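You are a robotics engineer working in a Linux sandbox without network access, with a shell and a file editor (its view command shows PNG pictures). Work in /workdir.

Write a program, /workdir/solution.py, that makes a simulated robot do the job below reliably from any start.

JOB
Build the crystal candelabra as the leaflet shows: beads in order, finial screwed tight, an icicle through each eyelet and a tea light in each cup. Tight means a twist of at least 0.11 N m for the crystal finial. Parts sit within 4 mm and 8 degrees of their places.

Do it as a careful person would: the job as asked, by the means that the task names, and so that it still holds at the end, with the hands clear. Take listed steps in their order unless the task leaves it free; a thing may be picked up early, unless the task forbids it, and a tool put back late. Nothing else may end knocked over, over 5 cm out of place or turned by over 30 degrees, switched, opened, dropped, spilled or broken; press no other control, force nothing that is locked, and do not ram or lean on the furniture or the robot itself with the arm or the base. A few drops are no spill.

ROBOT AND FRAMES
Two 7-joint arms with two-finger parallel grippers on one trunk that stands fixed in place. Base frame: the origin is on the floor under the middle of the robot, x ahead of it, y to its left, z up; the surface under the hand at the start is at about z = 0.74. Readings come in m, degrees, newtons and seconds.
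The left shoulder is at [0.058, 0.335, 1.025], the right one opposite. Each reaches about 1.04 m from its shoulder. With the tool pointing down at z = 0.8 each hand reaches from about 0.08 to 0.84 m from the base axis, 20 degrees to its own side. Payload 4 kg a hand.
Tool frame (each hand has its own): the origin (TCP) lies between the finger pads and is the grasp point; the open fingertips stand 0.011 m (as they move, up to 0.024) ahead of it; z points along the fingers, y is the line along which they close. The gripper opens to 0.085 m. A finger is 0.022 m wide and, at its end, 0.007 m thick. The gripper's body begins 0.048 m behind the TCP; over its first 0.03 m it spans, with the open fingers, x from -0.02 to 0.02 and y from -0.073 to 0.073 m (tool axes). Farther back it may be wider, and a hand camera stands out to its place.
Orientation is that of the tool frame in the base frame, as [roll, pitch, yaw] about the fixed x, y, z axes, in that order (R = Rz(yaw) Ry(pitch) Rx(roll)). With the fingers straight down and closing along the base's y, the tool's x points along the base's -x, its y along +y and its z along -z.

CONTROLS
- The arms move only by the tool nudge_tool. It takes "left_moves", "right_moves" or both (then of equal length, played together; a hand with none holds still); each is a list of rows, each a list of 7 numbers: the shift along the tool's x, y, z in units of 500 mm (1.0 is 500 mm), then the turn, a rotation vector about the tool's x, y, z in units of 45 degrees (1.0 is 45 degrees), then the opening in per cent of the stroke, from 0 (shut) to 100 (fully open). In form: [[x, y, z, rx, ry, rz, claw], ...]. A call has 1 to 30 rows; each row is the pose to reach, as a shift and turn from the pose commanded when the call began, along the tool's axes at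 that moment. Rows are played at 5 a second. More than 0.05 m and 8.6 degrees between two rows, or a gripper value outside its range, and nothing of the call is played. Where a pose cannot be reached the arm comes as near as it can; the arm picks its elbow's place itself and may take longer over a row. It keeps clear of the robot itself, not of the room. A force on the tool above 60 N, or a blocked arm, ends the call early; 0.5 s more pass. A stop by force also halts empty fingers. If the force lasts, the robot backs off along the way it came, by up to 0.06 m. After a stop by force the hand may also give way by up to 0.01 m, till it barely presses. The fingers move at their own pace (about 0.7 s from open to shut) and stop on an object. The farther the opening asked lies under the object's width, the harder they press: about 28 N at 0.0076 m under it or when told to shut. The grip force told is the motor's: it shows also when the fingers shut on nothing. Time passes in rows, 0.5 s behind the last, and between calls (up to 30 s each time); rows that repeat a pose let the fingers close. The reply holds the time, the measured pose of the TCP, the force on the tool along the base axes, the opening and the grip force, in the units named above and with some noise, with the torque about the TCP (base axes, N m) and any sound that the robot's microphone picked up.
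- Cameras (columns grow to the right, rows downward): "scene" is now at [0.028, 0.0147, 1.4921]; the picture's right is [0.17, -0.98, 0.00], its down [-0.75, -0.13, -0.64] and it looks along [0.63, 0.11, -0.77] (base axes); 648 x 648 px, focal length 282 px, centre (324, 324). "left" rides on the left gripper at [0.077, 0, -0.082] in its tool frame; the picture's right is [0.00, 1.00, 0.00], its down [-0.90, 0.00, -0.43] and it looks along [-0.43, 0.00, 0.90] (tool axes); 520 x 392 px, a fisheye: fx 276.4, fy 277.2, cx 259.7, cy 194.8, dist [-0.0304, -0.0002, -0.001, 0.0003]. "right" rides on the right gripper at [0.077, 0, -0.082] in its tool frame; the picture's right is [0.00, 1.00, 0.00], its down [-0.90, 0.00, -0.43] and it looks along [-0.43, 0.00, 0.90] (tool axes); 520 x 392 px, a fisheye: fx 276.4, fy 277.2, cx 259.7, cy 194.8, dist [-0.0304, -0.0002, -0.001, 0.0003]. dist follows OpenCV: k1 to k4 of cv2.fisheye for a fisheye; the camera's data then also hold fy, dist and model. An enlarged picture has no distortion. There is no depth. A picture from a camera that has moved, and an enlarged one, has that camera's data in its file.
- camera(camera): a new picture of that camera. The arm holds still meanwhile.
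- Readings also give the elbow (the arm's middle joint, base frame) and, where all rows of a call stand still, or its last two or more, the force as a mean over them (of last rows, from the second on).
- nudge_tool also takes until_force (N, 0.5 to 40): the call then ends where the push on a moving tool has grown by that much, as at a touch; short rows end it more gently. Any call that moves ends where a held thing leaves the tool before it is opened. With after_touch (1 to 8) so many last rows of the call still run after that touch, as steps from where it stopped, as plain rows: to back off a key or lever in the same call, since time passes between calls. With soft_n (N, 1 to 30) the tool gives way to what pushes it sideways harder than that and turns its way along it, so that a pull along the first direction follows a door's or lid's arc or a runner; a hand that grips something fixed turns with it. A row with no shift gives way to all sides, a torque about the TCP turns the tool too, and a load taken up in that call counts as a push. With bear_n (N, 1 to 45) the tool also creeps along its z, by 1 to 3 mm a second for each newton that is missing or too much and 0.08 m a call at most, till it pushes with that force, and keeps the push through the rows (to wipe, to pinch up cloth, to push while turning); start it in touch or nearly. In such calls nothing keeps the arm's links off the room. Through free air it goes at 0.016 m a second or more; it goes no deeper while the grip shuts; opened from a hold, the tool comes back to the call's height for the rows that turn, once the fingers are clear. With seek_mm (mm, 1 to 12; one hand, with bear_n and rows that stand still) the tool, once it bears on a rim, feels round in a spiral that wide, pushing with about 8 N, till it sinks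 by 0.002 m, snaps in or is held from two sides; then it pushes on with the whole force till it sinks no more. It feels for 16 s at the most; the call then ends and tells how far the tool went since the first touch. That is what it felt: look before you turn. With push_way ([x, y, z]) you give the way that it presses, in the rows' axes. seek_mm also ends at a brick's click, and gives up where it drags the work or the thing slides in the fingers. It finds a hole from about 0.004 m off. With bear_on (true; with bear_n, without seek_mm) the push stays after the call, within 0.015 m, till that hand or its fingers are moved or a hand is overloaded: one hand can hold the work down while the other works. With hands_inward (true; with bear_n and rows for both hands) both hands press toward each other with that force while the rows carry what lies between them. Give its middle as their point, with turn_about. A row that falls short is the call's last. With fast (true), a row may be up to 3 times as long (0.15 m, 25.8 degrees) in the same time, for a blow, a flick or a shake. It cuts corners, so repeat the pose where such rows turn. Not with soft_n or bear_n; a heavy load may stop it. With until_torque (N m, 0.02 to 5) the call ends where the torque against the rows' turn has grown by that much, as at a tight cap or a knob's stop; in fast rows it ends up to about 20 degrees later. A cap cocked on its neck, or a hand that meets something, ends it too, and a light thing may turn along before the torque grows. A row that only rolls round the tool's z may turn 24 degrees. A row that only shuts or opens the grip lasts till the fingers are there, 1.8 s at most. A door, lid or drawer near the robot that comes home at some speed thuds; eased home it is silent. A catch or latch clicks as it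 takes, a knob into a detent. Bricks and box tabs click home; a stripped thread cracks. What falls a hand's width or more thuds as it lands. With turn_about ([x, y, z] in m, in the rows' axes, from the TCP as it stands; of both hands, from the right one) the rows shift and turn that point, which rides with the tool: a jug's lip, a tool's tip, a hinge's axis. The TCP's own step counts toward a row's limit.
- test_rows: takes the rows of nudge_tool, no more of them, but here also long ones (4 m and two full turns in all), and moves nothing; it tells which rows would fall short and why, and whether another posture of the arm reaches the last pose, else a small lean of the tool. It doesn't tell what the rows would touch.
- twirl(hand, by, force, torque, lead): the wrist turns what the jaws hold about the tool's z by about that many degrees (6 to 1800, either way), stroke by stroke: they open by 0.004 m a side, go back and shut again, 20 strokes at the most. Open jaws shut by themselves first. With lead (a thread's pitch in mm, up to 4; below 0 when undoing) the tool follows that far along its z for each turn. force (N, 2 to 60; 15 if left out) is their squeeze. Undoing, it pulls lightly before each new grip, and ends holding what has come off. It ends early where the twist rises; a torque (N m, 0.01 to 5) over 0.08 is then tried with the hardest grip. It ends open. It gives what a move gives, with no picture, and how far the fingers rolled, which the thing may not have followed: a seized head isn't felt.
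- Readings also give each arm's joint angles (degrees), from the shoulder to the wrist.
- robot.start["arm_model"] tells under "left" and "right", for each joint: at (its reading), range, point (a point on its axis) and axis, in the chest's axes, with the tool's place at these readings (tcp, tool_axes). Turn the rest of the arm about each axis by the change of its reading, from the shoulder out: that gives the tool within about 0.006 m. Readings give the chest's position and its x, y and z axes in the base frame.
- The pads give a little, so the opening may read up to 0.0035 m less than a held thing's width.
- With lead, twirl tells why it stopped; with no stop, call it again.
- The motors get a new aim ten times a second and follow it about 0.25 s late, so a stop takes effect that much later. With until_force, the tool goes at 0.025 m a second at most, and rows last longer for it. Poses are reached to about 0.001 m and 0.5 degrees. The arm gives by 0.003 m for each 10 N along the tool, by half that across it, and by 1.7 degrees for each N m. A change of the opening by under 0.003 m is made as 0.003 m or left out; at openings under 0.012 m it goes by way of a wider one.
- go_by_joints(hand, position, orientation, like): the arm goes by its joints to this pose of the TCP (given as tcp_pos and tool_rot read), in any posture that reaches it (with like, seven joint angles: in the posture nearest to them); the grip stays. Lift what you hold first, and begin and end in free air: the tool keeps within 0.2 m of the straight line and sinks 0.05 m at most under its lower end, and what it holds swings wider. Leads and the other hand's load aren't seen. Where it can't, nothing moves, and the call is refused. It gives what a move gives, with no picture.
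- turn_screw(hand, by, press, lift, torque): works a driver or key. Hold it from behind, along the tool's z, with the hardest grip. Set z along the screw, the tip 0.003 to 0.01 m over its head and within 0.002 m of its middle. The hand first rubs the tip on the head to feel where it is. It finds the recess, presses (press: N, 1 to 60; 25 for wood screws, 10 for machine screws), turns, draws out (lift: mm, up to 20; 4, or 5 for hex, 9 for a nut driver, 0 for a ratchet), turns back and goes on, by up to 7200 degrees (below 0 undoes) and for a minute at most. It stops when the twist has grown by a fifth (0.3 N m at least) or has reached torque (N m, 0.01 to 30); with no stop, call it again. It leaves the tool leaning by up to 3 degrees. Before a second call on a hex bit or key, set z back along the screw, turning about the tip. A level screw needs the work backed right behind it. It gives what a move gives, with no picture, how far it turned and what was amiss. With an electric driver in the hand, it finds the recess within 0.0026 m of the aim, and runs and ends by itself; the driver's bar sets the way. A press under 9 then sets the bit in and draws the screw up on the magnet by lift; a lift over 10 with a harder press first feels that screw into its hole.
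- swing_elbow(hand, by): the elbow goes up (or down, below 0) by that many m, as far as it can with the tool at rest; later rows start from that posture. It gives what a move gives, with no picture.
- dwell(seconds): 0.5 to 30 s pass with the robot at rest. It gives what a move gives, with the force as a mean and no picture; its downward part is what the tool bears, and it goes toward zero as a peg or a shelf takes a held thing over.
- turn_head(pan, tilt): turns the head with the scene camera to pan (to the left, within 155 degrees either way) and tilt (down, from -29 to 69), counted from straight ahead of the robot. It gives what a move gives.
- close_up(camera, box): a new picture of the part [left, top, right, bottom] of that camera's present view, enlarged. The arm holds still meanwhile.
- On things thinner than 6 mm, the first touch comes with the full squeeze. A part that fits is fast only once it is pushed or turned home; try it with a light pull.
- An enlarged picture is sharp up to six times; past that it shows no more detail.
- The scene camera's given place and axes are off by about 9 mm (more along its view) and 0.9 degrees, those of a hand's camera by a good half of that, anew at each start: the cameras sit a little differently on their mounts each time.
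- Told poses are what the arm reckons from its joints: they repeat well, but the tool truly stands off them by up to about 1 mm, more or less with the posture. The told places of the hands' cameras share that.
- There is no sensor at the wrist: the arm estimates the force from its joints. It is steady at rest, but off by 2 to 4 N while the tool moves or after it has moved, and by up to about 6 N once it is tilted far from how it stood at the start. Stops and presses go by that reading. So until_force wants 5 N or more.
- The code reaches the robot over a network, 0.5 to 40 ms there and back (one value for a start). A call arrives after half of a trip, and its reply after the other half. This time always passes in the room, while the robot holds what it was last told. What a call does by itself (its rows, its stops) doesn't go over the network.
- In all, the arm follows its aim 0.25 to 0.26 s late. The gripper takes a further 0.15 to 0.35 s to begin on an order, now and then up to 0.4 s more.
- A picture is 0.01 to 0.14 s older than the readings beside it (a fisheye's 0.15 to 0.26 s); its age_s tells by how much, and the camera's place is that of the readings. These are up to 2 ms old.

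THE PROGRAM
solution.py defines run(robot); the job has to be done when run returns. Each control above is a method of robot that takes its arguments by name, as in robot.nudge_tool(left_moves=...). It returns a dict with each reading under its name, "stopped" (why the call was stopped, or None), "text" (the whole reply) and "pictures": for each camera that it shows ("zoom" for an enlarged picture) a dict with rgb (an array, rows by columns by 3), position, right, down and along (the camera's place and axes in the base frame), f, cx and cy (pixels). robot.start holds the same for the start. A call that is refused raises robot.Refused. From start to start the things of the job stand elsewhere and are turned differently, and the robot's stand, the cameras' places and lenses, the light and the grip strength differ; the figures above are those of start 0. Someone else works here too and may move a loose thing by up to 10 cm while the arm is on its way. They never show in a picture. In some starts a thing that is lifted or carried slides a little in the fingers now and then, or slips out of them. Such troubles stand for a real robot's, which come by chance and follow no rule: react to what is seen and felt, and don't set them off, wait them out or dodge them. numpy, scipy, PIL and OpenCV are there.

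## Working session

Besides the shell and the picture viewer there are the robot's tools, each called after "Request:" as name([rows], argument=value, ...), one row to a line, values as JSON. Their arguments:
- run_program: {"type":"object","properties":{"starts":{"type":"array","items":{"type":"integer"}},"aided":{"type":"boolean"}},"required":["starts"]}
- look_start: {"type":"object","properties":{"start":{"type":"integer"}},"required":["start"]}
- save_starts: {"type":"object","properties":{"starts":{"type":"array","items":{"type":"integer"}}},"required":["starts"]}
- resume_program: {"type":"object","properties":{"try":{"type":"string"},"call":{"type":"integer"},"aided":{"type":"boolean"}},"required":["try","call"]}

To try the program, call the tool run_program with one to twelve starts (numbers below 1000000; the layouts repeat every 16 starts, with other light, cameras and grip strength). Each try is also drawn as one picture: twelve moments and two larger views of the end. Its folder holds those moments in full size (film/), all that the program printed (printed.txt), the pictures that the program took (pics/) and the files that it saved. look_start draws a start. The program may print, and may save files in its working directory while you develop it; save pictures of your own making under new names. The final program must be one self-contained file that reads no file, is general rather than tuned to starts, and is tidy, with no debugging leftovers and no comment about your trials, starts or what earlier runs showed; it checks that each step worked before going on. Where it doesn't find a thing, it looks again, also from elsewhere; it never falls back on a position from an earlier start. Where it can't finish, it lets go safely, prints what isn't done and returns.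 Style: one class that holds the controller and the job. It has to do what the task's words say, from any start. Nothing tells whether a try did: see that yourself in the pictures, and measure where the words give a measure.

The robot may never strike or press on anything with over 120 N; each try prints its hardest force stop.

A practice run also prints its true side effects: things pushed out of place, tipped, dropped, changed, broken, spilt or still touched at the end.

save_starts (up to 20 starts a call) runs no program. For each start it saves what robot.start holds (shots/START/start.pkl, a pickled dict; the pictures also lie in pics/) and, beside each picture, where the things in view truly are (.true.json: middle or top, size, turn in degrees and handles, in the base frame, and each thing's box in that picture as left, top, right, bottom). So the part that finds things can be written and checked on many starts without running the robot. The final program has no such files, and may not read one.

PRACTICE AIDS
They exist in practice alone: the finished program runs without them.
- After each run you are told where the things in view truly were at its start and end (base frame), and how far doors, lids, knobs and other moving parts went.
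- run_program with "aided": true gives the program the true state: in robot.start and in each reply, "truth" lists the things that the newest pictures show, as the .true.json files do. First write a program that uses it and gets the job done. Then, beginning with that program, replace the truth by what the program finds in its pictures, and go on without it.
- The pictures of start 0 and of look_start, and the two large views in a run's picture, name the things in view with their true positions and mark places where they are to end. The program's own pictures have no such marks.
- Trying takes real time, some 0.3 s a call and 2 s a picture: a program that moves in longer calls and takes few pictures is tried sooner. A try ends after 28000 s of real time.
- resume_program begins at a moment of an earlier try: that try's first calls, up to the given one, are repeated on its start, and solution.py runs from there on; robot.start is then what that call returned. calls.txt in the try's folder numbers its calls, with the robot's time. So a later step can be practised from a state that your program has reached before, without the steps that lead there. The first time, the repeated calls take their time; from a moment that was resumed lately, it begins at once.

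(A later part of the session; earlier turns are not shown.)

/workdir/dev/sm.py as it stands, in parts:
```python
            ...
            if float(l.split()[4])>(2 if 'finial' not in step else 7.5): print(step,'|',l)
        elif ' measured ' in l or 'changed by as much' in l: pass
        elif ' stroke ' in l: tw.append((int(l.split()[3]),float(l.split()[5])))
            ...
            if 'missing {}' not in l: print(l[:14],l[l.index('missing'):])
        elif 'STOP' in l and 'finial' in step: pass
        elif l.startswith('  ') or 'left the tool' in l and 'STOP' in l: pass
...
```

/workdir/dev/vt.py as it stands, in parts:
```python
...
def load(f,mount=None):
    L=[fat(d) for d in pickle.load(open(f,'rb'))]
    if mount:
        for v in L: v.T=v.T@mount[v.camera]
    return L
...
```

Request:
run_program(starts=[68,2009,2010,2011,2013,2003])

```text
start 68: the program ran to its end; ended at 1817 s after 1490 calls; force stops 0; side effects: none; picture: runs/028_start68/film.png
truly, at the start (base frame, m): candelabra base middle [0.497, 0.143, 0.84], turned -77.0 degrees; silver stem foot middle [0.58, 0.208, 0.761], turned -169.0 degrees; teal crystal bead middle [0.581, -0.108, 0.762], turned -150.0 degrees; rhinestone spacer middle [0.617, 0.105, 0.753], turned 64.0 degrees; clear crystal ball middle [0.778, -0.126, 0.759], turned -140.0 degrees; rhinestone spacer middle [0.404, 0.102, 0.753], turned -104.0 degrees; candelabra crown middle [0.455, 0.426, 0.757], turned -94.0 degrees; teal crystal bead middle [0.563, -0.041, 0.762], turned -125.0 degrees; crystal peg cup middle [0.489, -0.048, 0.765], turned -7.0 degrees; gold tea light middle [0.308, 0.384, 0.767], turned -62.0 degrees; teal icicle middle [0.444, 0.247, 0.787], turned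 -77.0 degrees; crystal peg cup middle [0.366, 0.094, 0.765], turned 104.0 degrees; gold tea light middle [0.25, 0.486, 0.765], turned -145.0 degrees; teal icicle middle [0.485, 0.256, 0.787], turned -77.0 degrees; crystal peg cup middle [0.419, -0.222, 0.765], turned -150.0 degrees; gold tea light middle [0.277, 0.228, 0.764], turned 26.0 degrees
truly, at the end (base frame, m): candelabra base middle [0.497, 0.143, 0.84], turned -77.0 degrees; silver stem foot middle [0.497, 0.142, 0.774], turned -57.0 degrees; teal crystal bead middle [0.497, 0.143, 0.905], turned -128.0 degrees; rhinestone spacer middle [0.497, 0.143, 0.868], turned 74.0 degrees; clear crystal ball middle [0.497, 0.143, 0.844], turned -118.0 degrees; rhinestone spacer middle [0.497, 0.143, 0.82], turned -79.0 degrees; candelabra crown middle [0.497, 0.143, 0.882], turned -79.0 degrees; teal crystal bead middle [0.498, 0.143, 0.801], turned -104.0 degrees; crystal peg cup middle [0.512, 0.066, 0.893], turned 42.0 degrees; gold tea light middle [0.574, 0.158, 0.92], turned -12.0 degrees; teal icicle middle [0.562, 0.1, 0.865], turned -68.0 degrees; crystal peg cup middle [0.574, 0.158, 0.893], turned 115.0 degrees; gold tea light middle [0.513, 0.065, 0.92], turned 89.0 degrees; teal icicle middle [0.454, 0.077, 0.865], turned -95.0 degrees; crystal peg cup middle [0.421, 0.128, 0.893], turned 138.0 degrees; gold tea light middle [0.421, 0.129, 0.92], turned 65.0 degrees
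built 20 calls 1490

start 2009: the program ran to its end; ended at 2263 s after 2044 calls; force stops 0; side effects: none; picture: runs/028_start2009/film.png
truly, at the start (base frame, m): candelabra base middle [0.595, -0.064, 0.84], turned -98.0 degrees; silver stem foot middle [0.704, -0.03, 0.761], turned 77.0 degrees; teal crystal bead middle [0.39, -0.238, 0.762], turned 1.0 degrees; rhinestone spacer middle [0.722, -0.148, 0.753], turned -123.0 degrees; clear crystal ball middle [0.765, -0.353, 0.759], turned 69.0 degrees; rhinestone spacer middle [0.373, -0.381, 0.753], turned -128.0 degrees; candelabra crown middle [0.708, 0.189, 0.757], turned -92.0 degrees; teal crystal bead middle [0.648, -0.505, 0.754], turned 99.0 degrees; crystal peg cup middle [0.384, -0.321, 0.765], turned -92.0 degrees; gold tea light middle [0.674, 0.377, 0.759], turned 79.0 degrees; teal icicle middle [0.582, 0.052, 0.787], turned -98.0 degrees; crystal peg cup middle [0.576, -0.436, 0.765], turned -156.0 degrees; gold tea light middle [0.563, 0.376, 0.759], turned 146.0 degrees; teal icicle middle [0.624, 0.046, 0.787], turned -98.0 degrees; crystal peg cup middle [0.457, -0.03, 0.765], turned -13.0 degrees; gold tea light middle [0.428, 0.11, 0.765], turned 78.0 degrees
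truly, at the end (base frame, m): candelabra base middle [0.594, -0.064, 0.84], turned -98.0 degrees; silver stem foot middle [0.595, -0.065, 0.774], turned -96.0 degrees; teal crystal bead middle [0.595, -0.064, 0.905], turned 95.0 degrees; rhinestone spacer middle [0.594, -0.065, 0.82], turned -62.0 degrees; clear crystal ball middle [0.594, -0.063, 0.844], turned 100.0 degrees; candelabra crown middle [0.595, -0.064, 0.882], turned -99.0 degrees; teal crystal bead middle [0.594, -0.065, 0.801], turned 156.0 degrees; crystal peg cup middle [0.583, -0.141, 0.893], turned 9.0 degrees; gold tea light middle [0.673, -0.076, 0.92], turned -43.0 degrees; teal icicle middle [0.641, -0.126, 0.865], turned -48.0 degrees; crystal peg cup middle [0.672, -0.076, 0.893], turned -157.0 degrees; gold tea light middle [0.608, 0.012, 0.92], turned 114.0 degrees; teal icicle middle [0.549, 0.0, 0.865], turned -112.0 degrees; crystal peg cup middle [0.607, 0.013, 0.893], turned -16.0 degrees; gold tea light middle [0.584, -0.141, 0.92], turned -147.0 degrees; teal icicle middle [0.659, -0.018, 0.865], turned -102.0 degrees
built 20 calls 2044

start 2010: the program ran to its end; ended at 2632 s after 2368 calls; force stops 0; side effects: none; picture: runs/028_start2010/film.png
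truly, at the start (base frame, m): candelabra base middle [0.545, 0.186, 0.84], turned -76.0 degrees; silver stem foot middle [0.696, 0.089, 0.761], turned -55.0 degrees; teal crystal bead middle [0.609, -0.125, 0.762], turned 108.0 degrees; rhinestone spacer middle [0.676, 0.212, 0.753], turned 176.0 degrees; clear crystal ball middle [0.705, -0.106, 0.767], turned 107.0 degrees; rhinestone spacer middle [0.463, 0.155, 0.753], turned 102.0 degrees; candelabra crown middle [0.505, 0.522, 0.757], turned -128.0 degrees; teal crystal bead middle [0.683, -0.22, 0.754], turned 131.0 degrees; crystal peg cup middle [0.465, -0.214, 0.765], turned -166.0 degrees; gold tea light middle [0.312, 0.338, 0.765], turned -6.0 degrees; teal icicle middle [0.491, 0.289, 0.787], turned -76.0 degrees; crystal peg cup middle [0.391, 0.156, 0.765], turned -96.0 degrees; gold tea light middle [0.435, 0.243, 0.767], turned -81.0 degrees; teal icicle middle [0.532, 0.299, 0.787], turned -76.0 degrees; crystal peg cup middle [0.431, -0.028, 0.765], turned 43.0 degrees; gold tea light middle [0.279, 0.458, 0.764], turned -45.0 degrees
truly, at the end (base frame, m): candelabra base middle [0.546, 0.184, 0.84], turned -84.0 degrees; silver stem foot middle [0.546, 0.185, 0.774], turned -22.0 degrees; teal crystal bead middle [0.546, 0.184, 0.905], turned -146.0 degrees; rhinestone spacer middle [0.546, 0.184, 0.868], turned -162.0 degrees; clear crystal ball middle [0.546, 0.185, 0.844], turned 95.0 degrees; rhinestone spacer middle [0.546, 0.185, 0.82], turned 115.0 degrees; candelabra crown middle [0.546, 0.184, 0.882], turned -175.0 degrees; teal crystal bead middle [0.546, 0.184, 0.801], turned -70.0 degrees; crystal peg cup middle [0.468, 0.177, 0.893], turned 153.0 degrees; gold tea light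 middle [0.539, 0.263, 0.92], turned 62.0 degrees; teal icicle middle [0.606, 0.134, 0.865], turned 15.0 degrees; crystal peg cup middle [0.623, 0.191, 0.893], turned -56.0 degrees; gold tea light middle [0.467, 0.177, 0.92], turned -28.0 degrees; teal icicle middle [0.495, 0.124, 0.865], turned -122.0 degrees; crystal peg cup middle [0.538, 0.262, 0.893], turned -26.0 degrees; gold tea light middle [0.553, 0.107, 0.92], turned 42.0 degrees
built 20 calls 2368

start 2011: the program ran to its end; ended at 2246 s after 1965 calls; force stops 0; side effects: none; picture: runs/028_start2011/film.png
truly, at the start (base frame, m): candelabra base middle [0.465, 0.04, 0.84], turned -93.0 degrees; silver stem foot middle [0.564, 0.001, 0.761], turned 89.0 degrees; teal crystal bead middle [0.424, -0.129, 0.762], turned 170.0 degrees; rhinestone spacer middle [0.617, 0.058, 0.749], turned -17.0 degrees; clear crystal ball middle [0.552, -0.212, 0.767], turned -156.0 degrees; rhinestone spacer middle [0.468, -0.266, 0.753], turned -80.0 degrees; candelabra crown middle [0.512, 0.293, 0.757], turned -93.0 degrees; teal crystal bead middle [0.295, 0.009, 0.762], turned -18.0 degrees; crystal peg cup middle [0.316, -0.331, 0.759], turned 14.0 degrees; gold tea light middle [0.298, 0.139, 0.767], turned 1.0 degrees; teal icicle middle [0.443, 0.154, 0.787], turned -93.0 degrees; crystal peg cup middle [0.359, 0.081, 0.765], turned 167.0 degrees; gold tea light middle [0.348, 0.248, 0.767], turned -11.0 degrees; teal icicle middle [0.485, 0.152, 0.787], turned -93.0 degrees; crystal peg cup middle [0.316, -0.14, 0.762], turned -83.0 degrees; gold tea light middle [0.283, 0.271, 0.764], turned -169.0 degrees
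truly, at the end (base frame, m): candelabra base middle [0.465, 0.04, 0.84], turned -93.0 degrees; silver stem foot middle [0.465, 0.04, 0.774], turned 91.0 degrees; teal crystal bead middle [0.465, 0.04, 0.905], turned -175.0 degrees; rhinestone spacer middle [0.466, 0.039, 0.868], turned 106.0 degrees; clear crystal ball middle [0.466, 0.04, 0.844], turned -129.0 degrees; rhinestone spacer middle [0.465, 0.04, 0.82], turned -44.0 degrees; candelabra crown middle [0.465, 0.039, 0.882], turned 176.0 degrees; teal crystal bead middle [0.465, 0.04, 0.801], turned -4.0 degrees; crystal peg cup middle [0.46, -0.038, 0.893], turned 124.0 degrees; gold tea light middle [0.47, 0.118, 0.92], turned -19.0 degrees; teal icicle middle [0.516, -0.018, 0.865], turned 141.0 degrees; crystal peg cup middle [0.543, 0.035, 0.893], turned -146.0 degrees; gold tea light middle [0.388, 0.044, 0.92], turned -26.0 degrees; teal icicle middle [0.407, -0.012, 0.865], turned -109.0 degrees; crystal peg cup middle [0.47, 0.118, 0.893], turned -154.0 degrees; gold tea light middle [0.46, -0.038, 0.92], turned -100.0 degrees
built 20 calls 1965

start 2013: the program ran to its end; ended at 1759 s after 1491 calls; force stops 0; side effects: none; picture: runs/028_start2013/film.png
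truly, at the start (base frame, m): candelabra base middle [0.628, -0.047, 0.84], turned -103.0 degrees; silver stem foot middle [0.718, -0.251, 0.761], turned -58.0 degrees; teal crystal bead middle [0.503, 0.006, 0.762], turned 2.0 degrees; rhinestone spacer middle [0.705, -0.161, 0.753], turned -153.0 degrees; clear crystal ball middle [0.68, -0.398, 0.767], turned 13.0 degrees; rhinestone spacer middle [0.605, -0.415, 0.753], turned 29.0 degrees; candelabra crown middle [0.72, 0.3, 0.757], turned 106.0 degrees; teal crystal bead middle [0.586, -0.304, 0.762], turned -103.0 degrees; crystal peg cup middle [0.417, -0.174, 0.765], turned -76.0 degrees; gold tea light middle [0.548, 0.375, 0.764], turned -89.0 degrees; teal icicle middle [0.625, 0.069, 0.787], turned -103.0 degrees; crystal peg cup middle [0.519, -0.277, 0.765], turned -121.0 degrees; gold tea light middle [0.552, 0.278, 0.767], turned 83.0 degrees; teal icicle middle [0.666, 0.06, 0.787], turned -103.0 degrees; crystal peg cup middle [0.47, -0.052, 0.765], turned -126.0 degrees; gold tea light middle [0.55, 0.156, 0.767], turned -103.0 degrees
truly, at the end (base frame, m): candelabra base middle [0.628, -0.047, 0.84], turned -103.0 degrees; silver stem foot middle [0.629, -0.047, 0.774], turned -52.0 degrees; teal crystal bead middle [0.627, -0.047, 0.801], turned 1.0 degrees; rhinestone spacer middle [0.628, -0.047, 0.868], turned -143.0 degrees; clear crystal ball middle [0.628, -0.048, 0.844], turned 45.0 degrees; rhinestone spacer middle [0.627, -0.047, 0.82], turned 78.0 degrees; candelabra crown middle [0.628, -0.047, 0.882], turned 167.0 degrees; teal crystal bead middle [0.628, -0.048, 0.905], turned -78.0 degrees; crystal peg cup middle [0.611, -0.124, 0.893], turned -70.0 degrees; gold tea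 light middle [0.612, -0.124, 0.92], turned 165.0 degrees; teal icicle middle [0.67, -0.113, 0.865], turned -26.0 degrees; crystal peg cup middle [0.552, -0.029, 0.893], turned -91.0 degrees; gold tea light middle [0.645, 0.029, 0.92], turned 76.0 degrees; teal icicle middle [0.587, 0.019, 0.865], turned -109.0 degrees; crystal peg cup middle [0.704, -0.065, 0.893], turned -50.0 degrees; gold tea light middle [0.704, -0.065, 0.92], turned -157.0 degrees
built 20 calls 1491

start 2003: the program ran to its end; ended at 1891 s after 1627 calls; force stops 0; side effects: none; picture: runs/028_start2003/film.png
truly, at the start (base frame, m): candelabra base middle [0.635, 0.001, 0.84], turned 84.0 degrees; silver stem foot middle [0.701, -0.116, 0.761], turned -91.0 degrees; teal crystal bead middle [0.477, 0.116, 0.762], turned -155.0 degrees; rhinestone spacer middle [0.729, 0.024, 0.753], turned -76.0 degrees; clear crystal ball middle [0.731, -0.181, 0.767], turned 150.0 degrees; rhinestone spacer middle [0.691, -0.273, 0.753], turned 169.0 degrees; candelabra crown middle [0.651, 0.395, 0.757], turned 87.0 degrees; teal crystal bead middle [0.455, -0.091, 0.762], turned -9.0 degrees; crystal peg cup middle [0.477, 0.028, 0.762], turned 20.0 degrees; gold tea light middle [0.423, 0.278, 0.764], turned -101.0 degrees; teal icicle middle [0.587, 0.204, 0.787], turned -91.0 degrees; crystal peg cup middle [0.622, -0.179, 0.765], turned -72.0 degrees; gold tea light middle [0.426, 0.467, 0.764], turned 116.0 degrees; teal icicle middle [0.629, 0.203, 0.787], turned -91.0 degrees; crystal peg cup middle [0.446, -0.212, 0.765], turned -27.0 degrees; gold tea light middle [0.522, 0.189, 0.767], turned 66.0 degrees
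truly, at the end (base frame, m): candelabra base middle [0.634, 0.001, 0.84], turned 84.0 degrees; silver stem foot middle [0.634, 0.0, 0.774], turned 111.0 degrees; teal crystal bead middle [0.633, 0.001, 0.801], turned -139.0 degrees; rhinestone spacer middle [0.634, 0.0, 0.868], turned -85.0 degrees; clear crystal ball middle [0.634, 0.0, 0.844], turned 176.0 degrees; rhinestone spacer middle [0.633, 0.001, 0.82], turned -160.0 degrees; candelabra crown middle [0.633, 0.001, 0.882], turned 83.0 degrees; teal crystal bead middle [0.633, 0.0, 0.905], turned -98.0 degrees; crystal peg cup middle [0.556, 0.01, 0.893], turned -104.0 degrees; gold tea light middle [0.556, 0.009, 0.92], turned -145.0 degrees; teal icicle middle [0.681, -0.06, 0.865], turned -8.0 degrees; crystal peg cup middle [0.624, -0.077, 0.893], turned -145.0 degrees; gold tea light middle [0.624, -0.077, 0.92], turned -118.0 degrees; teal icicle middle [0.585, 0.062, 0.865], turned -107.0 degrees; crystal peg cup middle [0.711, -0.009, 0.893], turned 97.0 degrees; gold tea light middle [0.711, -0.008, 0.92], turned 48.0 degrees
built 20 calls 1627
```

```bash
cd /workdir && python dev/sm.py 025 | grep -v 'fit \(find_seat\|check_grip\|take\)' | cut -c1-140 | head -150
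```

```text
(no output)
```

```bash
cd /workdir && python dev/sm.py 028 | grep -v 'fit \(find_seat\|check_grip\|take\)' | grep -v 'UPSET done' | uniq -f4 | cut -c1-125 | head -150
```

```text
== 028_start2003
 | [122 58s] UPSET foot 60
 | [122 58s] take foot [ 0.701 -0.115 0.761] tilt 0 aside right 24 3.9
 | [143 116s] UPSET foot 126
 | [143 116s] take foot [ 0.458 -0.027 0.776] tilt 60 aside right -90 4.5
 | [154 133s] fit measure foot 0.10 n409 d[-0.9 -3.4 -0.3] w[-5. 0.5 -2.4]
 | [154 133s] T: the foot is not where it was
1 foot | [252 192s] take cup [0.48 0.03 0.762] tilt 49 aside left -45 2.6
screw | [659 900s] UPSET icicle 62
screw | [659 900s] take icicle [0.587 0.205 0.788] tilt 0 aside right 24 2.9
16 cup | [1022 1352s] UPSET light 90
16 cup | [1022 1352s] take light [0.424 0.468 0.764] tilt 19 aside left -45 4.0
16 cup | [1037 1379s] T: the light slipped out
19 light | [1214 1547s] T: the light slipped out
20 light | [1340 1646s] take light [0.552 0.509 0.754] tilt 134 aside left 105 3.1
20 light | [1472 1742s] take light [0.553 0.439 0.767] tilt 92 aside left -45 5.0
inspect | [1627 1891s] PRINT The candelabra is built.
  twist 0.07 [(2175, -0.04), (2190, 0.15), (2205, 0.42), (2215, 0.27)]
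== 028_start2009
 | [119 57s] UPSET foot 60
 | [119 57s] take foot [ 0.703 -0.03 0.761] tilt 0 aside right -24 3.4
 | [139 123s] UPSET foot 126
 | [139 123s] take foot [ 0.656 -0.345 0.776] tilt 60 aside right -90 3.4
 | [143 127s] fit measure foot 0.08 n459 d[-2.2 -0.6 -0.5] w[-7.2 -1.9 3.4]
 | [143 127s] T: the foot is not where it was
1 foot | [260 230s] T: the foot is not where it was
3 spacer | [436 418s] HEARD thud
3 spacer | [436 418s] T: the spacer slipped out
3 spacer | [544 487s] fit in_place spacer 0.37 n312 d[-0.1 -1. -5.3] w[-0.2 -0.2 0.4]
4 ball | [580 548s] T: the ball slipped out
8 finial | [813 830s] T: the finial slipped out
screw | [1103 1243s] UPSET icicle 62
screw | [1103 1243s] take icicle [0.582 0.052 0.788] tilt 0 aside left -36 3.1
12 icicle | [1301 1464s] take icicle [0.702 0.194 0.753] tilt 84 aside left -45 4.7
16 cup | [1451 1694s] UPSET light 90
16 cup | [1451 1694s] take light [0.427 0.11 0.765] tilt 22 aside left -45 3.8
16 cup | [1470 1728s] UPSET light 135
16 cup | [1470 1728s] take light [0.606 0.162 0.767] tilt 90 aside left 105 2.8
20 light | [1658 1938s] take light [0.664 0.153 0.761] tilt 129 aside left -105 2.4
20 light | [1785 2026s] take light [0.625 0.188 0.767] tilt 91 aside left 45 4.6
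20 light | [1816 2090s] HEARD thud
20 light | [1816 2090s] T: the light slipped out
20 light | [1925 2164s] fit in_place light 0.27 n403 d[-0.2 4.1 0.8] w[-6.8 2.2 0.9]
inspect | [2044 2263s] PRINT The candelabra is built.
  twist 0.2 [(2175, 0.08), (2190, 0.16), (2205, 0.26), (2215, 0.42)]
== 028_start2010
1 foot | [120 89s] fit measure foot 0.76 n486 d[-2.9 -0.1 1.7] w[-0.2 -0.3 0.1]
2 bead | [177 186s] UPSET spacer 90
2 bead | [177 186s] take spacer [0.677 0.212 0.753] tilt 0 aside right 45 5.5
2 bead | [196 216s]  lower left 2.4 off [0.9 0.6] [-0.7, 0.0, 3.6]
3 spacer | [305 322s] T: the spacer slipped out
5 spacer | [468 473s] take spacer [ 0.65 -0.055 0.762] tilt 92 aside right -90 1.9
5 spacer | [509 538s]  lower left 24.6 off [-0.2  0.3] [0.5, 3.9, -1.4]
7 bead | [557 613s] fit measure bead 0.79 n213 d[-1.6 0.3 3.9] w[-0.1 -0.4 0. ]
8 finial | [590 663s] T: the finial slipped out
8 finial | [847 884s] T: the finial slipped out
screw | [1399 1558s] UPSET icicle 62
screw | [1399 1558s] take icicle [0.492 0.289 0.788] tilt 0 aside left -36 3.0
12 icicle | [1605 1784s] take icicle [0.591 0.428 0.753] tilt 83 aside left -75 1.9
12 icicle | [1633 1831s] T: the icicle slipped out
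12 icicle | [1742 1895s] take icicle [0.478 0.423 0.753] tilt 84 aside left -90 3.3
12 icicle | [1787 1990s] UPSET cup 90
12 icicle | [1787 1990s] take cup [0.571 0.012 0.766] tilt 0 aside right -45 3.9
12 icicle | [1807 2026s]  lower left 4.3 off [-0.   0.5] [0.2, 1.2, 1.5]
12 icicle | [1809 2029s] UPSET cup 160
12 icicle | [1809 2029s] take cup [ 0.672 -0.031 0.77 ] tilt 90 aside right -120 5.7
12 icicle | [1814 2037s] fit measure cup 0.06 n710 d[2.5 0.7 2.1] w[-0.4 -0.8 2. ]
12 icicle | [1814 2037s] T: the cup is not where it was
16 cup | [2028 2284s] UPSET light 90
16 cup | [2028 2284s] take light [0.279 0.458 0.763] tilt 16 aside left -60 4.5
inspect | [2367 2623s] fit in_place cup 0.52 n1584 d[0.6 1.2 6.7] w[ 1.9 -4. -0.5]
inspect | [2367 2623s] fit in_place cup 0.53 n1397 d[0.4 1.9 8.5] w[ 5.7 -4.4 0.8]
inspect | [2367 2623s] fit in_place light 0.52 n939 d[1.4 1. 5. ] w[ 1.2 -0.6 1.4]
inspect | [2367 2623s] fit in_place light 0.62 n969 d[0.2 0.8 8.7] w[-0.3 0.6 0.7]
inspect | [2368 2632s] PRINT The candelabra is built.
  twist 0.04 [(2190, 0.18), (2205, 0.35), (2215, 0.19), (2230, 0.43)]
== 028_start2011
1 foot | [150 124s]  lower left 152.4 off [0.1 0.7] [-0.6, 1.8, 0.8]
2 bead | [196 206s] UPSET spacer 90
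2 bead | [196 206s] take spacer [0.618 0.058 0.749] tilt 21 aside right 45 4.4
5 spacer | [380 405s] take crown [0.513 0.293 0.758] tilt 1 aside left 0 1.1
5 spacer | [404 443s] fit measure spacer 0.01 n400 d[ 0.5 -0.6 0.4] w[ 0.2 0.3 -0.1]
5 spacer | [404 443s] T: the spacer is not where it was
5 spacer | [522 516s] take light [0.381 0.141 0.767] tilt 0 aside right 0 1.8
5 spacer | [547 579s] fit measure spacer 0.02 n396 d[4.7 0.6 1.3] w[-0.1 1. -0.7]
5 spacer | [547 579s] T: the spacer is not where it was
screw | [949 1149s] UPSET icicle 62
screw | [949 1149s] take icicle [0.443 0.154 0.788] tilt 0 aside left -36 3.1
12 icicle | [1150 1367s] take icicle [0.575 0.261 0.753] tilt 82 aside left -75 1.8
12 icicle | [1167 1397s] take icicle [0.576 0.26 0.753] tilt 82 aside left -45 5.1
12 icicle | [1171 1404s]  took None
12 icicle | [1171 1404s] take icicle [0.577 0.259 0.754] tilt 85 aside left -75 2.5
12 icicle | [1175 1409s] fit measure icicle 0.69 n202 d[-0. 0.6 5.7] w[7. 0.3 0.6]
12 icicle | [1186 1427s]  lower left 2.4 off [-0.4 -0.1] [0.4, 0.7, 1.3]
12 icicle | [1221 1482s] UPSET cup 90
12 icicle | [1221 1482s] take cup [0.359 0.081 0.766] tilt 0 aside right -45 5.5
12 icicle | [1251 1534s] UPSET cup 160
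12 icicle | [1251 1534s] take cup [ 0.527 -0.158 0.77 ] tilt 90 aside right 120 3.6
12 icicle | [1259 1547s] fit measure cup 0.11 n549 d[-0.4 -1.4 -7.9] w[-0.1 1.1 -3.9]
12 icicle | [1259 1547s] T: the cup is not where it was
15 cup | [1443 1738s] fit measure cup 0.44 n797 d[ 0.1 0.3 -0.4] w[-0.1 0.2 -0.3]
16 cup | [1470 1775s] take cup [ 0.316 -0.33 0.759] tilt 66 aside right -60 2.6
16 cup | [1628 1920s] UPSET light 90
16 cup | [1628 1920s] take light [0.282 0.271 0.764] tilt 17 aside left -60 4.4
inspect | [1965 2246s] PRINT The candelabra is built.
  twist 0.09 [(2175, 0.1), (2190, 0.18), (2205, 0.33), (2215, 0.39)]
== 028_start2013
 | [124 61s] UPSET foot 60
 | [124 61s] take foot [ 0.718 -0.252 0.761] tilt 0 aside right 24 3.4
 | [141 103s] UPSET foot 126
 | [141 103s] take foot [ 0.631 -0.216 0.776] tilt 60 aside right 90 3.4
 | [147 111s] fit measure foot 0.10 n420 d[-2.3 5.1 0. ] w[17.2 -3.5 -3.3]
screw | [668 873s] UPSET icicle 62
screw | [668 873s] take icicle [0.625 0.07 0.788] tilt 0 aside left 12 3.2
16 cup | [1010 1308s] UPSET light 90
16 cup | [1010 1308s] take light [0.549 0.376 0.764] tilt 16 aside left -45 3.8
16 cup | [1030 1343s] UPSET light 135
16 cup | [1030 1343s] take light [0.692 0.261 0.767] tilt 90 aside left -105 2.6
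16 cup | [1034 1347s] fit measure light 0.75 n310 d[-6.4 -0.3 0.1] w[-1. 0.1 -1.1]
20 light | [1234 1554s] take light [0.691 0.261 0.761] tilt 129 aside left -105 2.4
inspect | [1491 1759s] PRINT The candelabra is built.
  twist 0.09 [(2145, -0.07), (2160, 0.14), (2175, 0.34), (2185, 0.39)]
== 028_start68
1 foot | [120 66s] take foot [0.584 0.208 0.761] tilt 0 aside left -24 3.6
2 bead | [204 234s] UPSET spacer 90
2 bead | [204 234s] take spacer [0.619 0.105 0.753] tilt 0 aside right 45 5.3
8 finial | [458 553s]  took None
screw | [674 939s] UPSET icicle 62
screw | [674 939s] take icicle [0.447 0.248 0.788] tilt 0 aside left 24 3.3
10 icicle | [845 1114s]  lower left 2.4 off [-0.2  0.5] [0.6, 1.1, -0.1]
11 icicle | [869 1153s]  lower left 2.5 off [0.4 0.5] [0.0, 1.1, -0.4]
12 icicle | [895 1196s]  lower left 42.1 off [ 0.2 -0.1] [-2.0, 0.6, -1.5]
12 icicle | [904 1205s]  lower left 38.8 off [0.3 0.5] [-1.4, 0.5, -5.1]
12 icicle | [919 1222s] UPSET cup 90
12 icicle | [919 1222s] take cup [ 0.489 -0.048 0.766] tilt 0 aside right -45 4.1
12 icicle | [940 1258s] UPSET cup 160
12 icicle | [940 1258s] take cup [ 0.574 -0.148 0.77 ] tilt 90 aside right -120 4.5
12 icicle | [944 1263s] fit measure cup 0.12 n704 d[1.1 0. 0.4] w[ 3.7 1. -7.2]
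12 icicle | [944 1263s] T: the cup is not where it was
16 cup | [1166 1510s] UPSET light 90
16 cup | [1166 1510s] take light [0.251 0.489 0.764] tilt 21 aside left -60 4.9
18 light | [1309 1648s] fit measure light 0.59 n381 d[ 0.2 -0.8 -3.8] w[-2.6 4.1 -0.3]
inspect | [1489 1810s] fit in_place light 0.55 n478 d[1.9 1.7 3.8] w[-1.3 0.3 -0. ]
inspect | [1490 1817s] PRINT The candelabra is built.
  twist 0.1 [(2160, 0.05), (2175, 0.13), (2190, 0.24), (2200, 0.23)]
```

```bash
cd /workdir && for d in runs/023_start5[01] runs/028_start2009 runs/028_start2010 runs/028_start68; do echo $d; grep ' stroke ' $d/log.txt | awk '{printf "%s:%s ",$4,$6}' | sed 's/:0\./:./g; s/:-0\./:-./g'; echo; done; sed -n '/STEP 8/,/STEP screw/p' runs/028_start2010/log.txt | grep -v refit | cut -c1-150 | sed 's/  */ /g' | tail -22
```

```text
runs/023_start50
135:-.03 270:.05 405:-.02 540:-.04 675:.25 685:.04 820:.01 955:-.01 1090:-.01 1225:-.02 1360:.00 1495:-.01 1630:.01 1765:.02 1900:.01 2035:.01 2050:-.02 2065:.01 2080:-.14 2095:-.01 2110:.00 2125:.00 2140:.00 2155:.03 2170:.04 2185:.04 2200:.15 2215:.24 2225:.37 
runs/023_start51
135:-.03 270:-.04 405:.01 540:-.10 675:.02 810:.01 945:.01 1080:.02 1215:.02 1350:.12 1485:.02 1620:.00 1755:.01 1890:.20 2025:.04 2040:.02 2055:.01 2070:-.01 2085:.07 2100:.00 2115:.04 2130:.03 2145:.08 2160:.09 2175:.14 2190:.43 2200:.41 
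runs/028_start2009
135:-.06 270:-.06 405:-.03 540:-.15 675:.06 810:.02 945:.12 1080:.02 1215:.20 1350:.07 1485:-.01 1620:-.01 1755:.14 1890:.10 2025:.06 2040:.02 2055:.00 2070:.01 2085:.01 2100:.03 2115:.03 2130:.01 2145:.02 2160:.03 2175:.08 2190:.16 2205:.26 2215:.42 
runs/028_start2010
135:.04 270:.01 405:.02 540:-.03 675:-.03 810:-.02 945:-.01 1080:-.01 1215:.00 1350:.00 1485:.00 1620:.02 1755:.02 1890:-.01 2025:-.02 2040:.02 2055:.00 2070:.02 2085:.01 2100:-.01 2115:.01 2130:.02 2145:-.06 2160:-.01 2175:.05 2190:.18 2205:.35 2215:.19 2230:.43 
runs/028_start68
135:.00 270:.00 405:.01 540:.01 675:.02 810:.08 945:-.05 1080:.01 1215:.06 1350:.00 1485:.10 1620:.00 1755:.02 1890:.01 2025:-.05 2040:.01 2055:.03 2070:.02 2085:.02 2100:.02 2115:.03 2130:.05 2145:.03 2160:.05 2175:.13 2190:.24 2200:.23 
[1172 1126s] STEP 8 finial real 2295 cpu 180
[1172 1126s] take finial [ 0.631 -0.15 0.762] tilt 86 aside right -45 10.9
[1181 1152s] fit measure finial 0.64 n293 d[-0.6 -1. 1.8] w[ 0.9 -3.7 0.4]
[1181 1152s] measured 0.65 tilt 90 d[-0.7 -1.1 2. ]
[1185 1159s] fit take finial 0.70 n136 d[-0. -0.8 0. ] w[ 0. -0. -0.9]
[1188 1165s] took pitch -45 lift -3.5 lean 47,45 drop 0 w 0.0281 F 38.2
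[1204 1182s] fit check_grip finial 0.68 n132 d[ 0.5 1.2 -0.2] w[ 1.2 -3.3 -1.2]
[1204 1182s] fit check_grip finial 0.69 n132 d[ 0.8 1.3 -0.5] w[ 1.3 -3.5 -1.3] slid
[1206 1186s] STOP nudge_tool stopped in row 11 (right hand): the force on the tool changed by as much as was asked; the commanded pose now lies on the
[1206 1186s] lower left 2.2 off [0.1 0.1] [0.1, 0.7, 0.7]
[1208 1190s] take finial [0.411 0.09 0.774] tilt 0 seat left 0 0.9
[1219 1213s] fit measure finial 0.51 n297 d[ 1.5 -0.4 0.4] w[-0.2 0.9 -0.2]
[1219 1213s] measured -1.00 tilt 0 d[ 1.5 -0.4 0.5]
[1222 1218s] fit take finial 0.49 n147 d[-1. 0.6 -0. ] w[-0. 0. 0.1]
[1225 1224s] took pitch 0 lift 0 lean 0,0 drop 0 w 0.0264 F 25.8
[1230 1232s] fit find_seat base 0.63 n169 d[-0.2 -0.1 -0.1] w[-0. 0. -0.]
[1232 1234s] fit check_grip finial 0.50 n141 d[-0.5 -0.2 -0. ] w[-0. 0.3 0. ]
[1232 1234s] fit check_grip finial 0.50 n142 d[-0.9 -0.2 0.5] w[-0. 0.8 0. ] slid
[1234 1237s] STOP nudge_tool stopped in row 8 (left hand): the force on the tool changed by as much as was asked; the commanded pose now lies on the r
[1234 1237s] lower left 7.2 off [-0.3 0. ] [0.6, 1.4, 3.2]
[1240 1243s] fit in_place finial 0.56 n269 d[ 0.6 0.2 -0.3] w[-0.3 0.4 0.3]
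[1240 1243s] STEP screw
```

```bash
cd /workdir && for d in runs/023_start5[15] runs/028_start2009 runs/028_start2010; do echo $d; sed -n '/STEP 8/,/STEP screw/p' $d/log.txt | grep -E ' take finial \[|took|PRINT|STOP.*left the|HEARD' | cut -c1-130 | sed 's/  */ /g'; done
```

```text
runs/023_start51
[321 392s] take finial [ 0.594 -0.246 0.762] tilt 92 aside right -90 1.5
[337 422s] took pitch -90 lift 0 lean 2,2 drop 0 w 0.0259 F 31.8
[345 434s] take finial [ 0.695 -0.256 0.762] tilt 92 aside right -45 4.6
[357 452s] took pitch -45 lift 0 lean 43,45 drop 0 w 0.0259 F 32.7
[369 472s] take finial [0.459 0.122 0.774] tilt 0 seat right 0 1.4
[380 487s] PRINT Looking again: the finial slipped out
[480 554s] take finial [0.459 0.122 0.774] tilt 0 seat left 0 1.5
[490 581s] took pitch 0 lift 0 lean 0,0 drop 0 w 0.0259 F 25.1
runs/023_start55
[324 403s] take finial [ 0.452 -0.264 0.762] tilt 88 aside right -105 1.8
[335 422s] STOP nudge_tool stopped in row 6 (right hand): the held thing left the tool; the commanded pose is now the measured one
[335 422s] PRINT Looking again: the finial slipped out
[435 480s] take finial [ 0.464 -0.266 0.762] tilt 85 aside right -90 3.7
[448 512s] took pitch -90 lift 0 lean 6,5 drop 0 w 0.026 F 19.8
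[456 524s] take finial [ 0.517 -0.212 0.762] tilt 85 aside right 45 4.9
[471 548s] took pitch 45 lift 0 lean 40,45 drop 0 w 0.026 F 20.0
[486 568s] take finial [ 0.566 -0.191 0.774] tilt 0 seat right 0 1.0
[498 585s] took pitch 0 lift 0 lean 0,0 drop 0 w 0.026 F 20.1
runs/028_start2009
[803 815s] take finial [ 0.658 -0.225 0.774] tilt 0 seat right 0 0.3
[813 830s] STOP nudge_tool stopped in row 6 (right hand): the held thing left the tool; the commanded pose is now the measured one
[813 830s] PRINT Looking again: the finial slipped out
[920 891s] take finial [ 0.657 -0.226 0.774] tilt 0 seat right 0 1.2
[933 927s] took pitch 0 lift 0 lean 0,0 drop 0 w 0.0276 F 29.2
runs/028_start2010
[579 646s] take finial [ 0.622 -0.183 0.761] tilt 89 aside right 90 1.6
[590 663s] STOP nudge_tool stopped in row 7 (right hand): the held thing left the tool; the commanded pose is now the measured one
[590 663s] PRINT Looking again: the finial slipped out
[700 723s] take finial [ 0.623 -0.184 0.762] tilt 89 aside right -90 3.3
[720 765s] took pitch -90 lift 0 lean 2,1 drop 0 w 0.0261 F 25.3
[730 780s] take finial [ 0.658 -0.097 0.762] tilt 89 aside right -45 5.1
[731 783s] PRINT Looking again: the right hand did not arrive (stopped in row 7 (right hand): the arm was blocked (upper arm on so
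[831 845s] take finial [ 0.656 -0.097 0.762] tilt 90 aside right -45 7.4
[847 884s] PRINT Looking again: the finial slipped out
[848 884s] STOP nudge_tool stopped in row 1 (right hand): the held thing left the tool; the commanded pose is now the measured one
[848 884s] PRINT Looking again: the finial slipped out
[954 948s] take finial [ 0.631 -0.15 0.762] tilt 85 aside right -45 8.4
[959 974s] PRINT Looking again: the right hand did not arrive (stopped in row 2 (right hand): the arm was blocked (upper arm on so
[1062 1033s] take finial [ 0.63 -0.15 0.762] tilt 83 aside right 45 9.4
[1067 1057s] PRINT Looking again: the right hand did not arrive (stopped in row 5 (right hand): the arm was blocked (upper arm on 
[1172 1126s] take finial [ 0.631 -0.15 0.762] tilt 86 aside right -45 10.9
[1188 1165s] took pitch -45 lift -3.5 lean 47,45 drop 0 w 0.0281 F 38.2
[1208 1190s] take finial [0.411 0.09 0.774] tilt 0 seat left 0 0.9
[1225 1224s] took pitch 0 lift 0 lean 0,0 drop 0 w 0.0264 F 25.8
```

```bash
cd /workdir && sed -i "s/elif ' measured ' in l or/elif '  measured ' in l or/; s/elif 'STOP' in l and 'finial' in step: pass/elif 'STOP' in l and 'finial' in step and 'blocked' not in l: pass/" dev/sm.py; grep -H 'STOP' runs/0{19,2?}_start*/log.txt | grep -v 'left the tool\|changed by as much' | cut -c1-230; grep -H 'did not' runs/0{19,2?}_start*/log.txt | grep -v blocked | cut -c1-200; cat dev/tr.py; python dev/tr.py 028_start2010 right 727 733; python dev/tr.py 028_start2010 right 955 960;  python dev/tr.py 028_start2010 right 1063 1068
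```

```text
runs/028_start2010/log.txt:[731 783s] STOP nudge_tool stopped in row 7 (right hand): the arm was blocked (upper arm on something outside); the commanded pose is now the measured one
runs/028_start2010/log.txt:[959 974s] STOP nudge_tool stopped in row 2 (right hand): the arm was blocked (upper arm on something outside); the commanded pose is now the measured one
runs/028_start2010/log.txt:[1067 1057s] STOP nudge_tool stopped in row 5 (right hand): the arm was blocked (upper arm on something outside); the commanded pose is now the measured one
runs/028_start2010/log.txt:[1069 1061s] STOP nudge_tool stopped in row 7 (right hand): the arm was blocked (upper arm on something outside); the commanded pose is now the measured one
runs/019_start13/log.txt:[159 136s] PRINT Looking again: the right hand did not arrive (stopped in row 1 (right hand): the held thing left the tool; the commanded pose is now the measured one)
runs/021_start26/log.txt:[1031 1406s] PRINT Looking again: the right hand did not arrive (None)
runs/021_start26/log.txt:[1142 1486s] PRINT Looking again: the right hand did not arrive (None)
runs/021_start26/log.txt:[1250 1569s] PRINT Looking again: the right hand did not arrive (None)
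runs/021_start26/log.txt:[1361 1644s] PRINT Looking again: the right hand did not arrive (None)
runs/021_start26/log.txt:[1478 1740s] PRINT Looking again: the right hand did not arrive (None)
runs/021_start26/log.txt:[1589 1837s] PRINT Looking again: the right hand did not arrive (None)
runs/021_start26/log.txt:[1701 1917s] PRINT Looking again: the right hand did not arrive (None)
runs/021_start26/log.txt:[1809 1997s] PRINT Looking again: the right hand did not arrive (None)
import pickle,sys,numpy as np
tr=pickle.load(open(f'runs/{sys.argv[1]}/trace.pkl','rb')); h=sys.argv[2]
for n,name,k,r in tr:
    if int(sys.argv[3])<=n<=int(sys.argv[4]) and name!='close_up':
        print(n,name,r['time_s'],*[r.get(h+x) for x in('_tcp_pos','_tool_rot','_force','_torque','_grip_width','_gripper_force','_joint angles')],{a:b for a,b in r.items() if not a.startswith(('left','right','chest','head','time')) and b})
727 nudge_tool 773.5 [0.6558, -0.096, 0.7952] [-179.7, 2.0, 44.8] [0.0, 0.4, -0.1] [-0.11, -0.06, -0.03] 0.0261 25.2 [31.1, 61.1, 24.3, 55.3, -21.9, 69.5, 34.8] {}
728 nudge_tool 776.3 [0.6557, -0.0964, 0.7838] [-179.8, 1.9, 44.8] [-0.7, -0.5, 4.9] [-0.1, 0.09, -0.02] 0.0261 26.3 [31.0, 61.8, 24.0, 55.8, -22.0, 68.0, 34.9] {}
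729 nudge_tool 778.0 [0.6555, -0.0964, 0.7839] [-179.8, 2.0, 44.8] [0.2, 0.1, -0.1] [-0.05, -0.01, -0.02] 0.0353 0.1 [31.0, 61.8, 23.9, 55.8, -22.0, 68.1, 34.9] {}
730 nudge_tool 779.7 [0.6573, -0.0956, 0.8612] [-179.9, 1.7, 44.7] [0.9, -1.5, -0.3] [0.16, 0.14, -0.14] 0.0353 0.0 [30.5, 57.0, 24.2, 51.1, -19.9, 76.9, 33.2] {}
731 nudge_tool 782.6 [0.5708, -0.1074, 0.8453] [178.0, -38.3, 47.6] [-0.3, 6.2, 4.7] [-0.78, 0.15, -0.04] 0.0399 0.0 [-17.5, 45.0, -44.8, 117.0, -52.9, -10.6, 93.4] {'stopped': 'stopped in row 7 (right hand): the arm was blocked (upper arm on something outside); the commanded pose is now the measured one', 'hardest press of base, trunk or arm so far': '102 N', 'stops so far': 1, 'stopped in row 7 (right hand)': 'the arm was blocked (upper arm on something outside); the commanded pose is now the measured one'}
732 nudge_tool 784.2 [0.5711, -0.1067, 0.846] [177.9, -38.4, 47.8] [1.6, 0.6, 1.0] [-0.25, 0.2, 0.24] 0.0492 0.0 [-17.3, 44.9, -44.8, 117.0, -52.7, -10.6, 93.2] {'hardest press of base, trunk or arm so far': '102 N', 'stops so far': 1}
733 nudge_tool 786.1 [0.5445, -0.1344, 0.9121] [178.2, -38.4, 47.5] [0.1, 1.3, 1.3] [-0.25, 0.18, -0.02] 0.0492 0.1 [-15.7, 28.3, -34.2, 119.7, -56.1, 5.9, 90.8] {'hardest press of base, trunk or arm so far': '102 N', 'stops so far': 1}
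955 nudge_tool 965.7 [0.4801, -0.1499, 1.0496] [179.8, 0.1, -45.0] [-0.3, -0.8, -0.6] [0.15, -0.15, -0.04] 0.0851 0.0 [31.3, 20.8, 12.3, 80.3, -4.4, 79.6, -63.9] {'hardest press of base, trunk or arm so far': '102 N', 'stops so far': 1}
956 nudge_tool 967.5 [0.5157, -0.1406, 0.9575] [-163.8, -10.3, -17.9] [1.0, 1.4, 0.7] [-0.16, 0.15, 0.15] 0.0403 0.0 [20.0, 18.8, 2.8, 104.7, -13.0, 39.5, -25.1] {'hardest press of base, trunk or arm so far': '102 N', 'stops so far': 1}
957 nudge_tool 968.8 [0.5431, -0.1342, 0.8822] [-159.0, -28.3, 0.4] [0.5, 0.3, 1.1] [-0.29, 0.12, 0.22] 0.0403 0.1 [-8.1, 30.0, -29.0, 120.2, -18.9, 1.2, 11.1] {'hardest press of base, trunk or arm so far': '102 N', 'stops so far': 1}
958 swing_elbow 971.6 [0.5426, -0.1338, 0.8823] [-158.9, -28.2, 0.5] [-0.3, 0.0, 1.5] [-0.19, 0.04, 0.08] 0.0403 0.0 [-2.5, 28.5, -21.1, 120.4, -76.6, 4.8, 67.6] {'hardest press of base, trunk or arm so far': '102 N', 'stops so far': 1}
959 nudge_tool 973.8 [0.5495, -0.1326, 0.8667] [-160.4, -33.4, 6.4] [-0.5, 0.5, 0.4] [-0.2, -0.06, 0.08] 0.0403 0.1 [-19.3, 38.7, -45.0, 122.4, -49.2, -11.7, 53.6] {'stopped': 'stopped in row 2 (right hand): the arm was blocked (upper arm on something outside); the commanded pose is now the measured one', 'hardest press of base, trunk or arm so far': '102 N', 'stops so far': 2, 'stopped in row 2 (right hand)': 'the arm was blocked (upper arm on something outside); the commanded pose is now the measured one'}
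960 nudge_tool 975.3 [0.5495, -0.1326, 0.8667] [-160.4, -33.4, 6.4] [-0.4, 0.4, 0.4] [-0.17, -0.05, 0.08] 0.0492 0.0 [-19.4, 38.7, -45.1, 122.4, -49.3, -11.7, 53.6] {'hardest press of base, trunk or arm so far': '102 N', 'stops so far': 2}
1063 nudge_tool 1049.3 [0.4797, -0.1502, 1.0489] [-179.6, 0.0, -74.9] [0.3, -0.5, 0.3] [0.08, 0.1, 0.03] 0.0851 0.2 [62.5, 29.1, 64.7, 82.4, -26.3, 84.4, -73.3] {'hardest press of base, trunk or arm so far': '102 N', 'stops so far': 2}
1064 go_by_joints 1052.2 [0.48, -0.1502, 1.0492] [-179.6, 0.0, -75.0] [0.4, -1.0, 0.1] [0.19, -0.04, -0.22] 0.0851 0.1 [35.3, 20.5, 18.0, 81.3, -6.3, 78.9, -92.1] {'hardest press of base, trunk or arm so far': '102 N', 'stops so far': 2}
1065 nudge_tool 1053.7 [0.5144, -0.143, 0.9766] [-171.5, 12.0, -105.9] [0.1, 1.2, -0.9] [-0.08, 0.11, 0.05] 0.0399 0.0 [35.6, 19.6, 22.1, 99.2, -17.0, 50.0, -112.8] {'hardest press of base, trunk or arm so far': '102 N', 'stops so far': 2}
1066 nudge_tool 1055.3 [0.5479, -0.1344, 0.9048] [-179.0, 28.9, -138.0] [-0.8, 0.3, 0.1] [-0.14, -0.13, 0.12] 0.0399 0.0 [23.9, 24.5, 12.2, 113.5, -48.8, 23.2, -110.0] {'hardest press of base, trunk or arm so far': '102 N', 'stops so far': 2}
1067 nudge_tool 1057.2 [0.5682, -0.1317, 0.8605] [168.0, 34.7, -161.4] [-0.2, 1.6, 1.1] [-0.45, 0.06, 0.05] 0.0399 0.1 [-19.6, 41.6, -46.7, 118.0, -71.2, -12.7, -93.1] {'stopped': 'stopped in row 5 (right hand): the arm was blocked (upper arm on something outside); the commanded pose is now the measured one', 'hardest press of base, trunk or arm so far': '102 N', 'stops so far': 3, 'stopped in row 5 (right hand)': 'the arm was blocked (upper arm on something outside); the commanded pose is now the measured one'}
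1068 nudge_tool 1058.7 [0.5687, -0.1316, 0.8609] [168.2, 34.9, -161.1] [-0.3, 1.1, 0.6] [-0.4, -0.03, 0.08] 0.0488 0.1 [-19.6, 41.6, -46.8, 118.0, -70.9, -12.8, -93.1] {'hardest press of base, trunk or arm so far': '102 N', 'stops so far': 3}
```

```bash
cd /workdir && cat dev/devbot.py | cut -c1-260; cat > /tmp/hp.py <<'E'
import pickle,glob
for f in sorted(glob.glob('runs/0[12]*_start*/trace.pkl')):
    tr=pickle.load(open(f,'rb')); hp=[(n,r['hardest press of base, trunk or arm so far']) for n,_,k,r in tr if 'hardest press of base, trunk or arm so far' in r]
    keys={a for *_,r in tr for a in r if 'hard' in a or 'so far' in a}
    if keys: print(f.split('/')[1],hp[:1],hp[-1:],keys)
E
python /tmp/hp.py; python - <<'E'
import pickle
s=pickle.load(open('/workdir/shots/2010/start.pkl','rb')); print(s['arm_model']['right'])
E
```

```text
import pickle,time,numpy as np,cv2,traceback
import core
from core import *
np.set_printoptions(suppress=True,precision=4,linewidth=200)
def slim(v):
    d=dict(vars(v)); d['blurred']={}; d['rgb']=cv2.imencode('.png',v.rgb)[1]; return d
def fat(d):
    d=dict(d); d['rgb']=cv2.imdecode(d['rgb'],cv2.IMREAD_COLOR); d['blurred']={}; d.setdefault('held',[]); return SimpleNamespace(**d)
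class Dev(Candelabra):
    def __init__(s,robot):
        super().__init__(robot); s.n=0; s.trace=[]; s.logf=open('log.txt','w'); s.t0=time.time()
    def log(s,*a):
        print(f'[{s.n} {s.state["time_s"]:.0f}s]',*a,file=s.logf,flush=True)
    def call(s,name,**k):
        s.n+=1
        r=super().call(name,**k)
        s.trace.append((s.n,name,k,{a:b for a,b in r.items() if a not in('pictures','text')}))
        if r.get('stopped'): s.log('STOP',name,r['stopped'])
        return r
    def dump(s): pickle.dump(s.trace,open('trace.pkl','wb'))
018_start12 [(665, '54 N')] [(784, '81 N')] {'hardest press of base, trunk or arm so far', 'stops so far'}
028_start2010 [(731, '102 N')] [(2368, '102 N')] {'hardest press of base, trunk or arm so far', 'stops so far'}
{'at': [-3.07, 30.42, -38.17, 78.14, 18.89, 77.74, 144.8], 'range': [[-175.0, 175.0], [-126.0, 126.0], [-175.0, 175.0], [2.0, 145.0], [-175.0, 175.0], [-117.0, 117.0], [-175.0, 175.0]], 'point': [[0.06, -0.33, -0.1284], [0.0597, -0.3354, 0.0], [0.1657, -0.3474, 0.1814], [0.269, -0.3479, 0.3648], [0.4324, -0.2254, 0.3226], [0.5169, -0.1657, 0.3001], [0.5171, -0.166, 0.1326]], 'axis': [[0.0, 0.0, 1.0], [0.0535, 0.9986, 0.0], [-0.5056, 0.0271, -0.8623], [-0.4901, 0.8135, 0.3129], [-0.7988, -0.5629, 0.2123], [-0.5767, 0.817, -0.0036], [-0.0021, 0.0029, 1.0]], 'slides': [False, False, False, False, False, False, False], 'tcp': [0.5174, -0.1664, -0.0094], 'tool_axes': [[-1.0, -0.0003, -0.0021], [-0.0003, 1.0, -0.0029], [0.0021, -0.0029, -1.0]]}
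```

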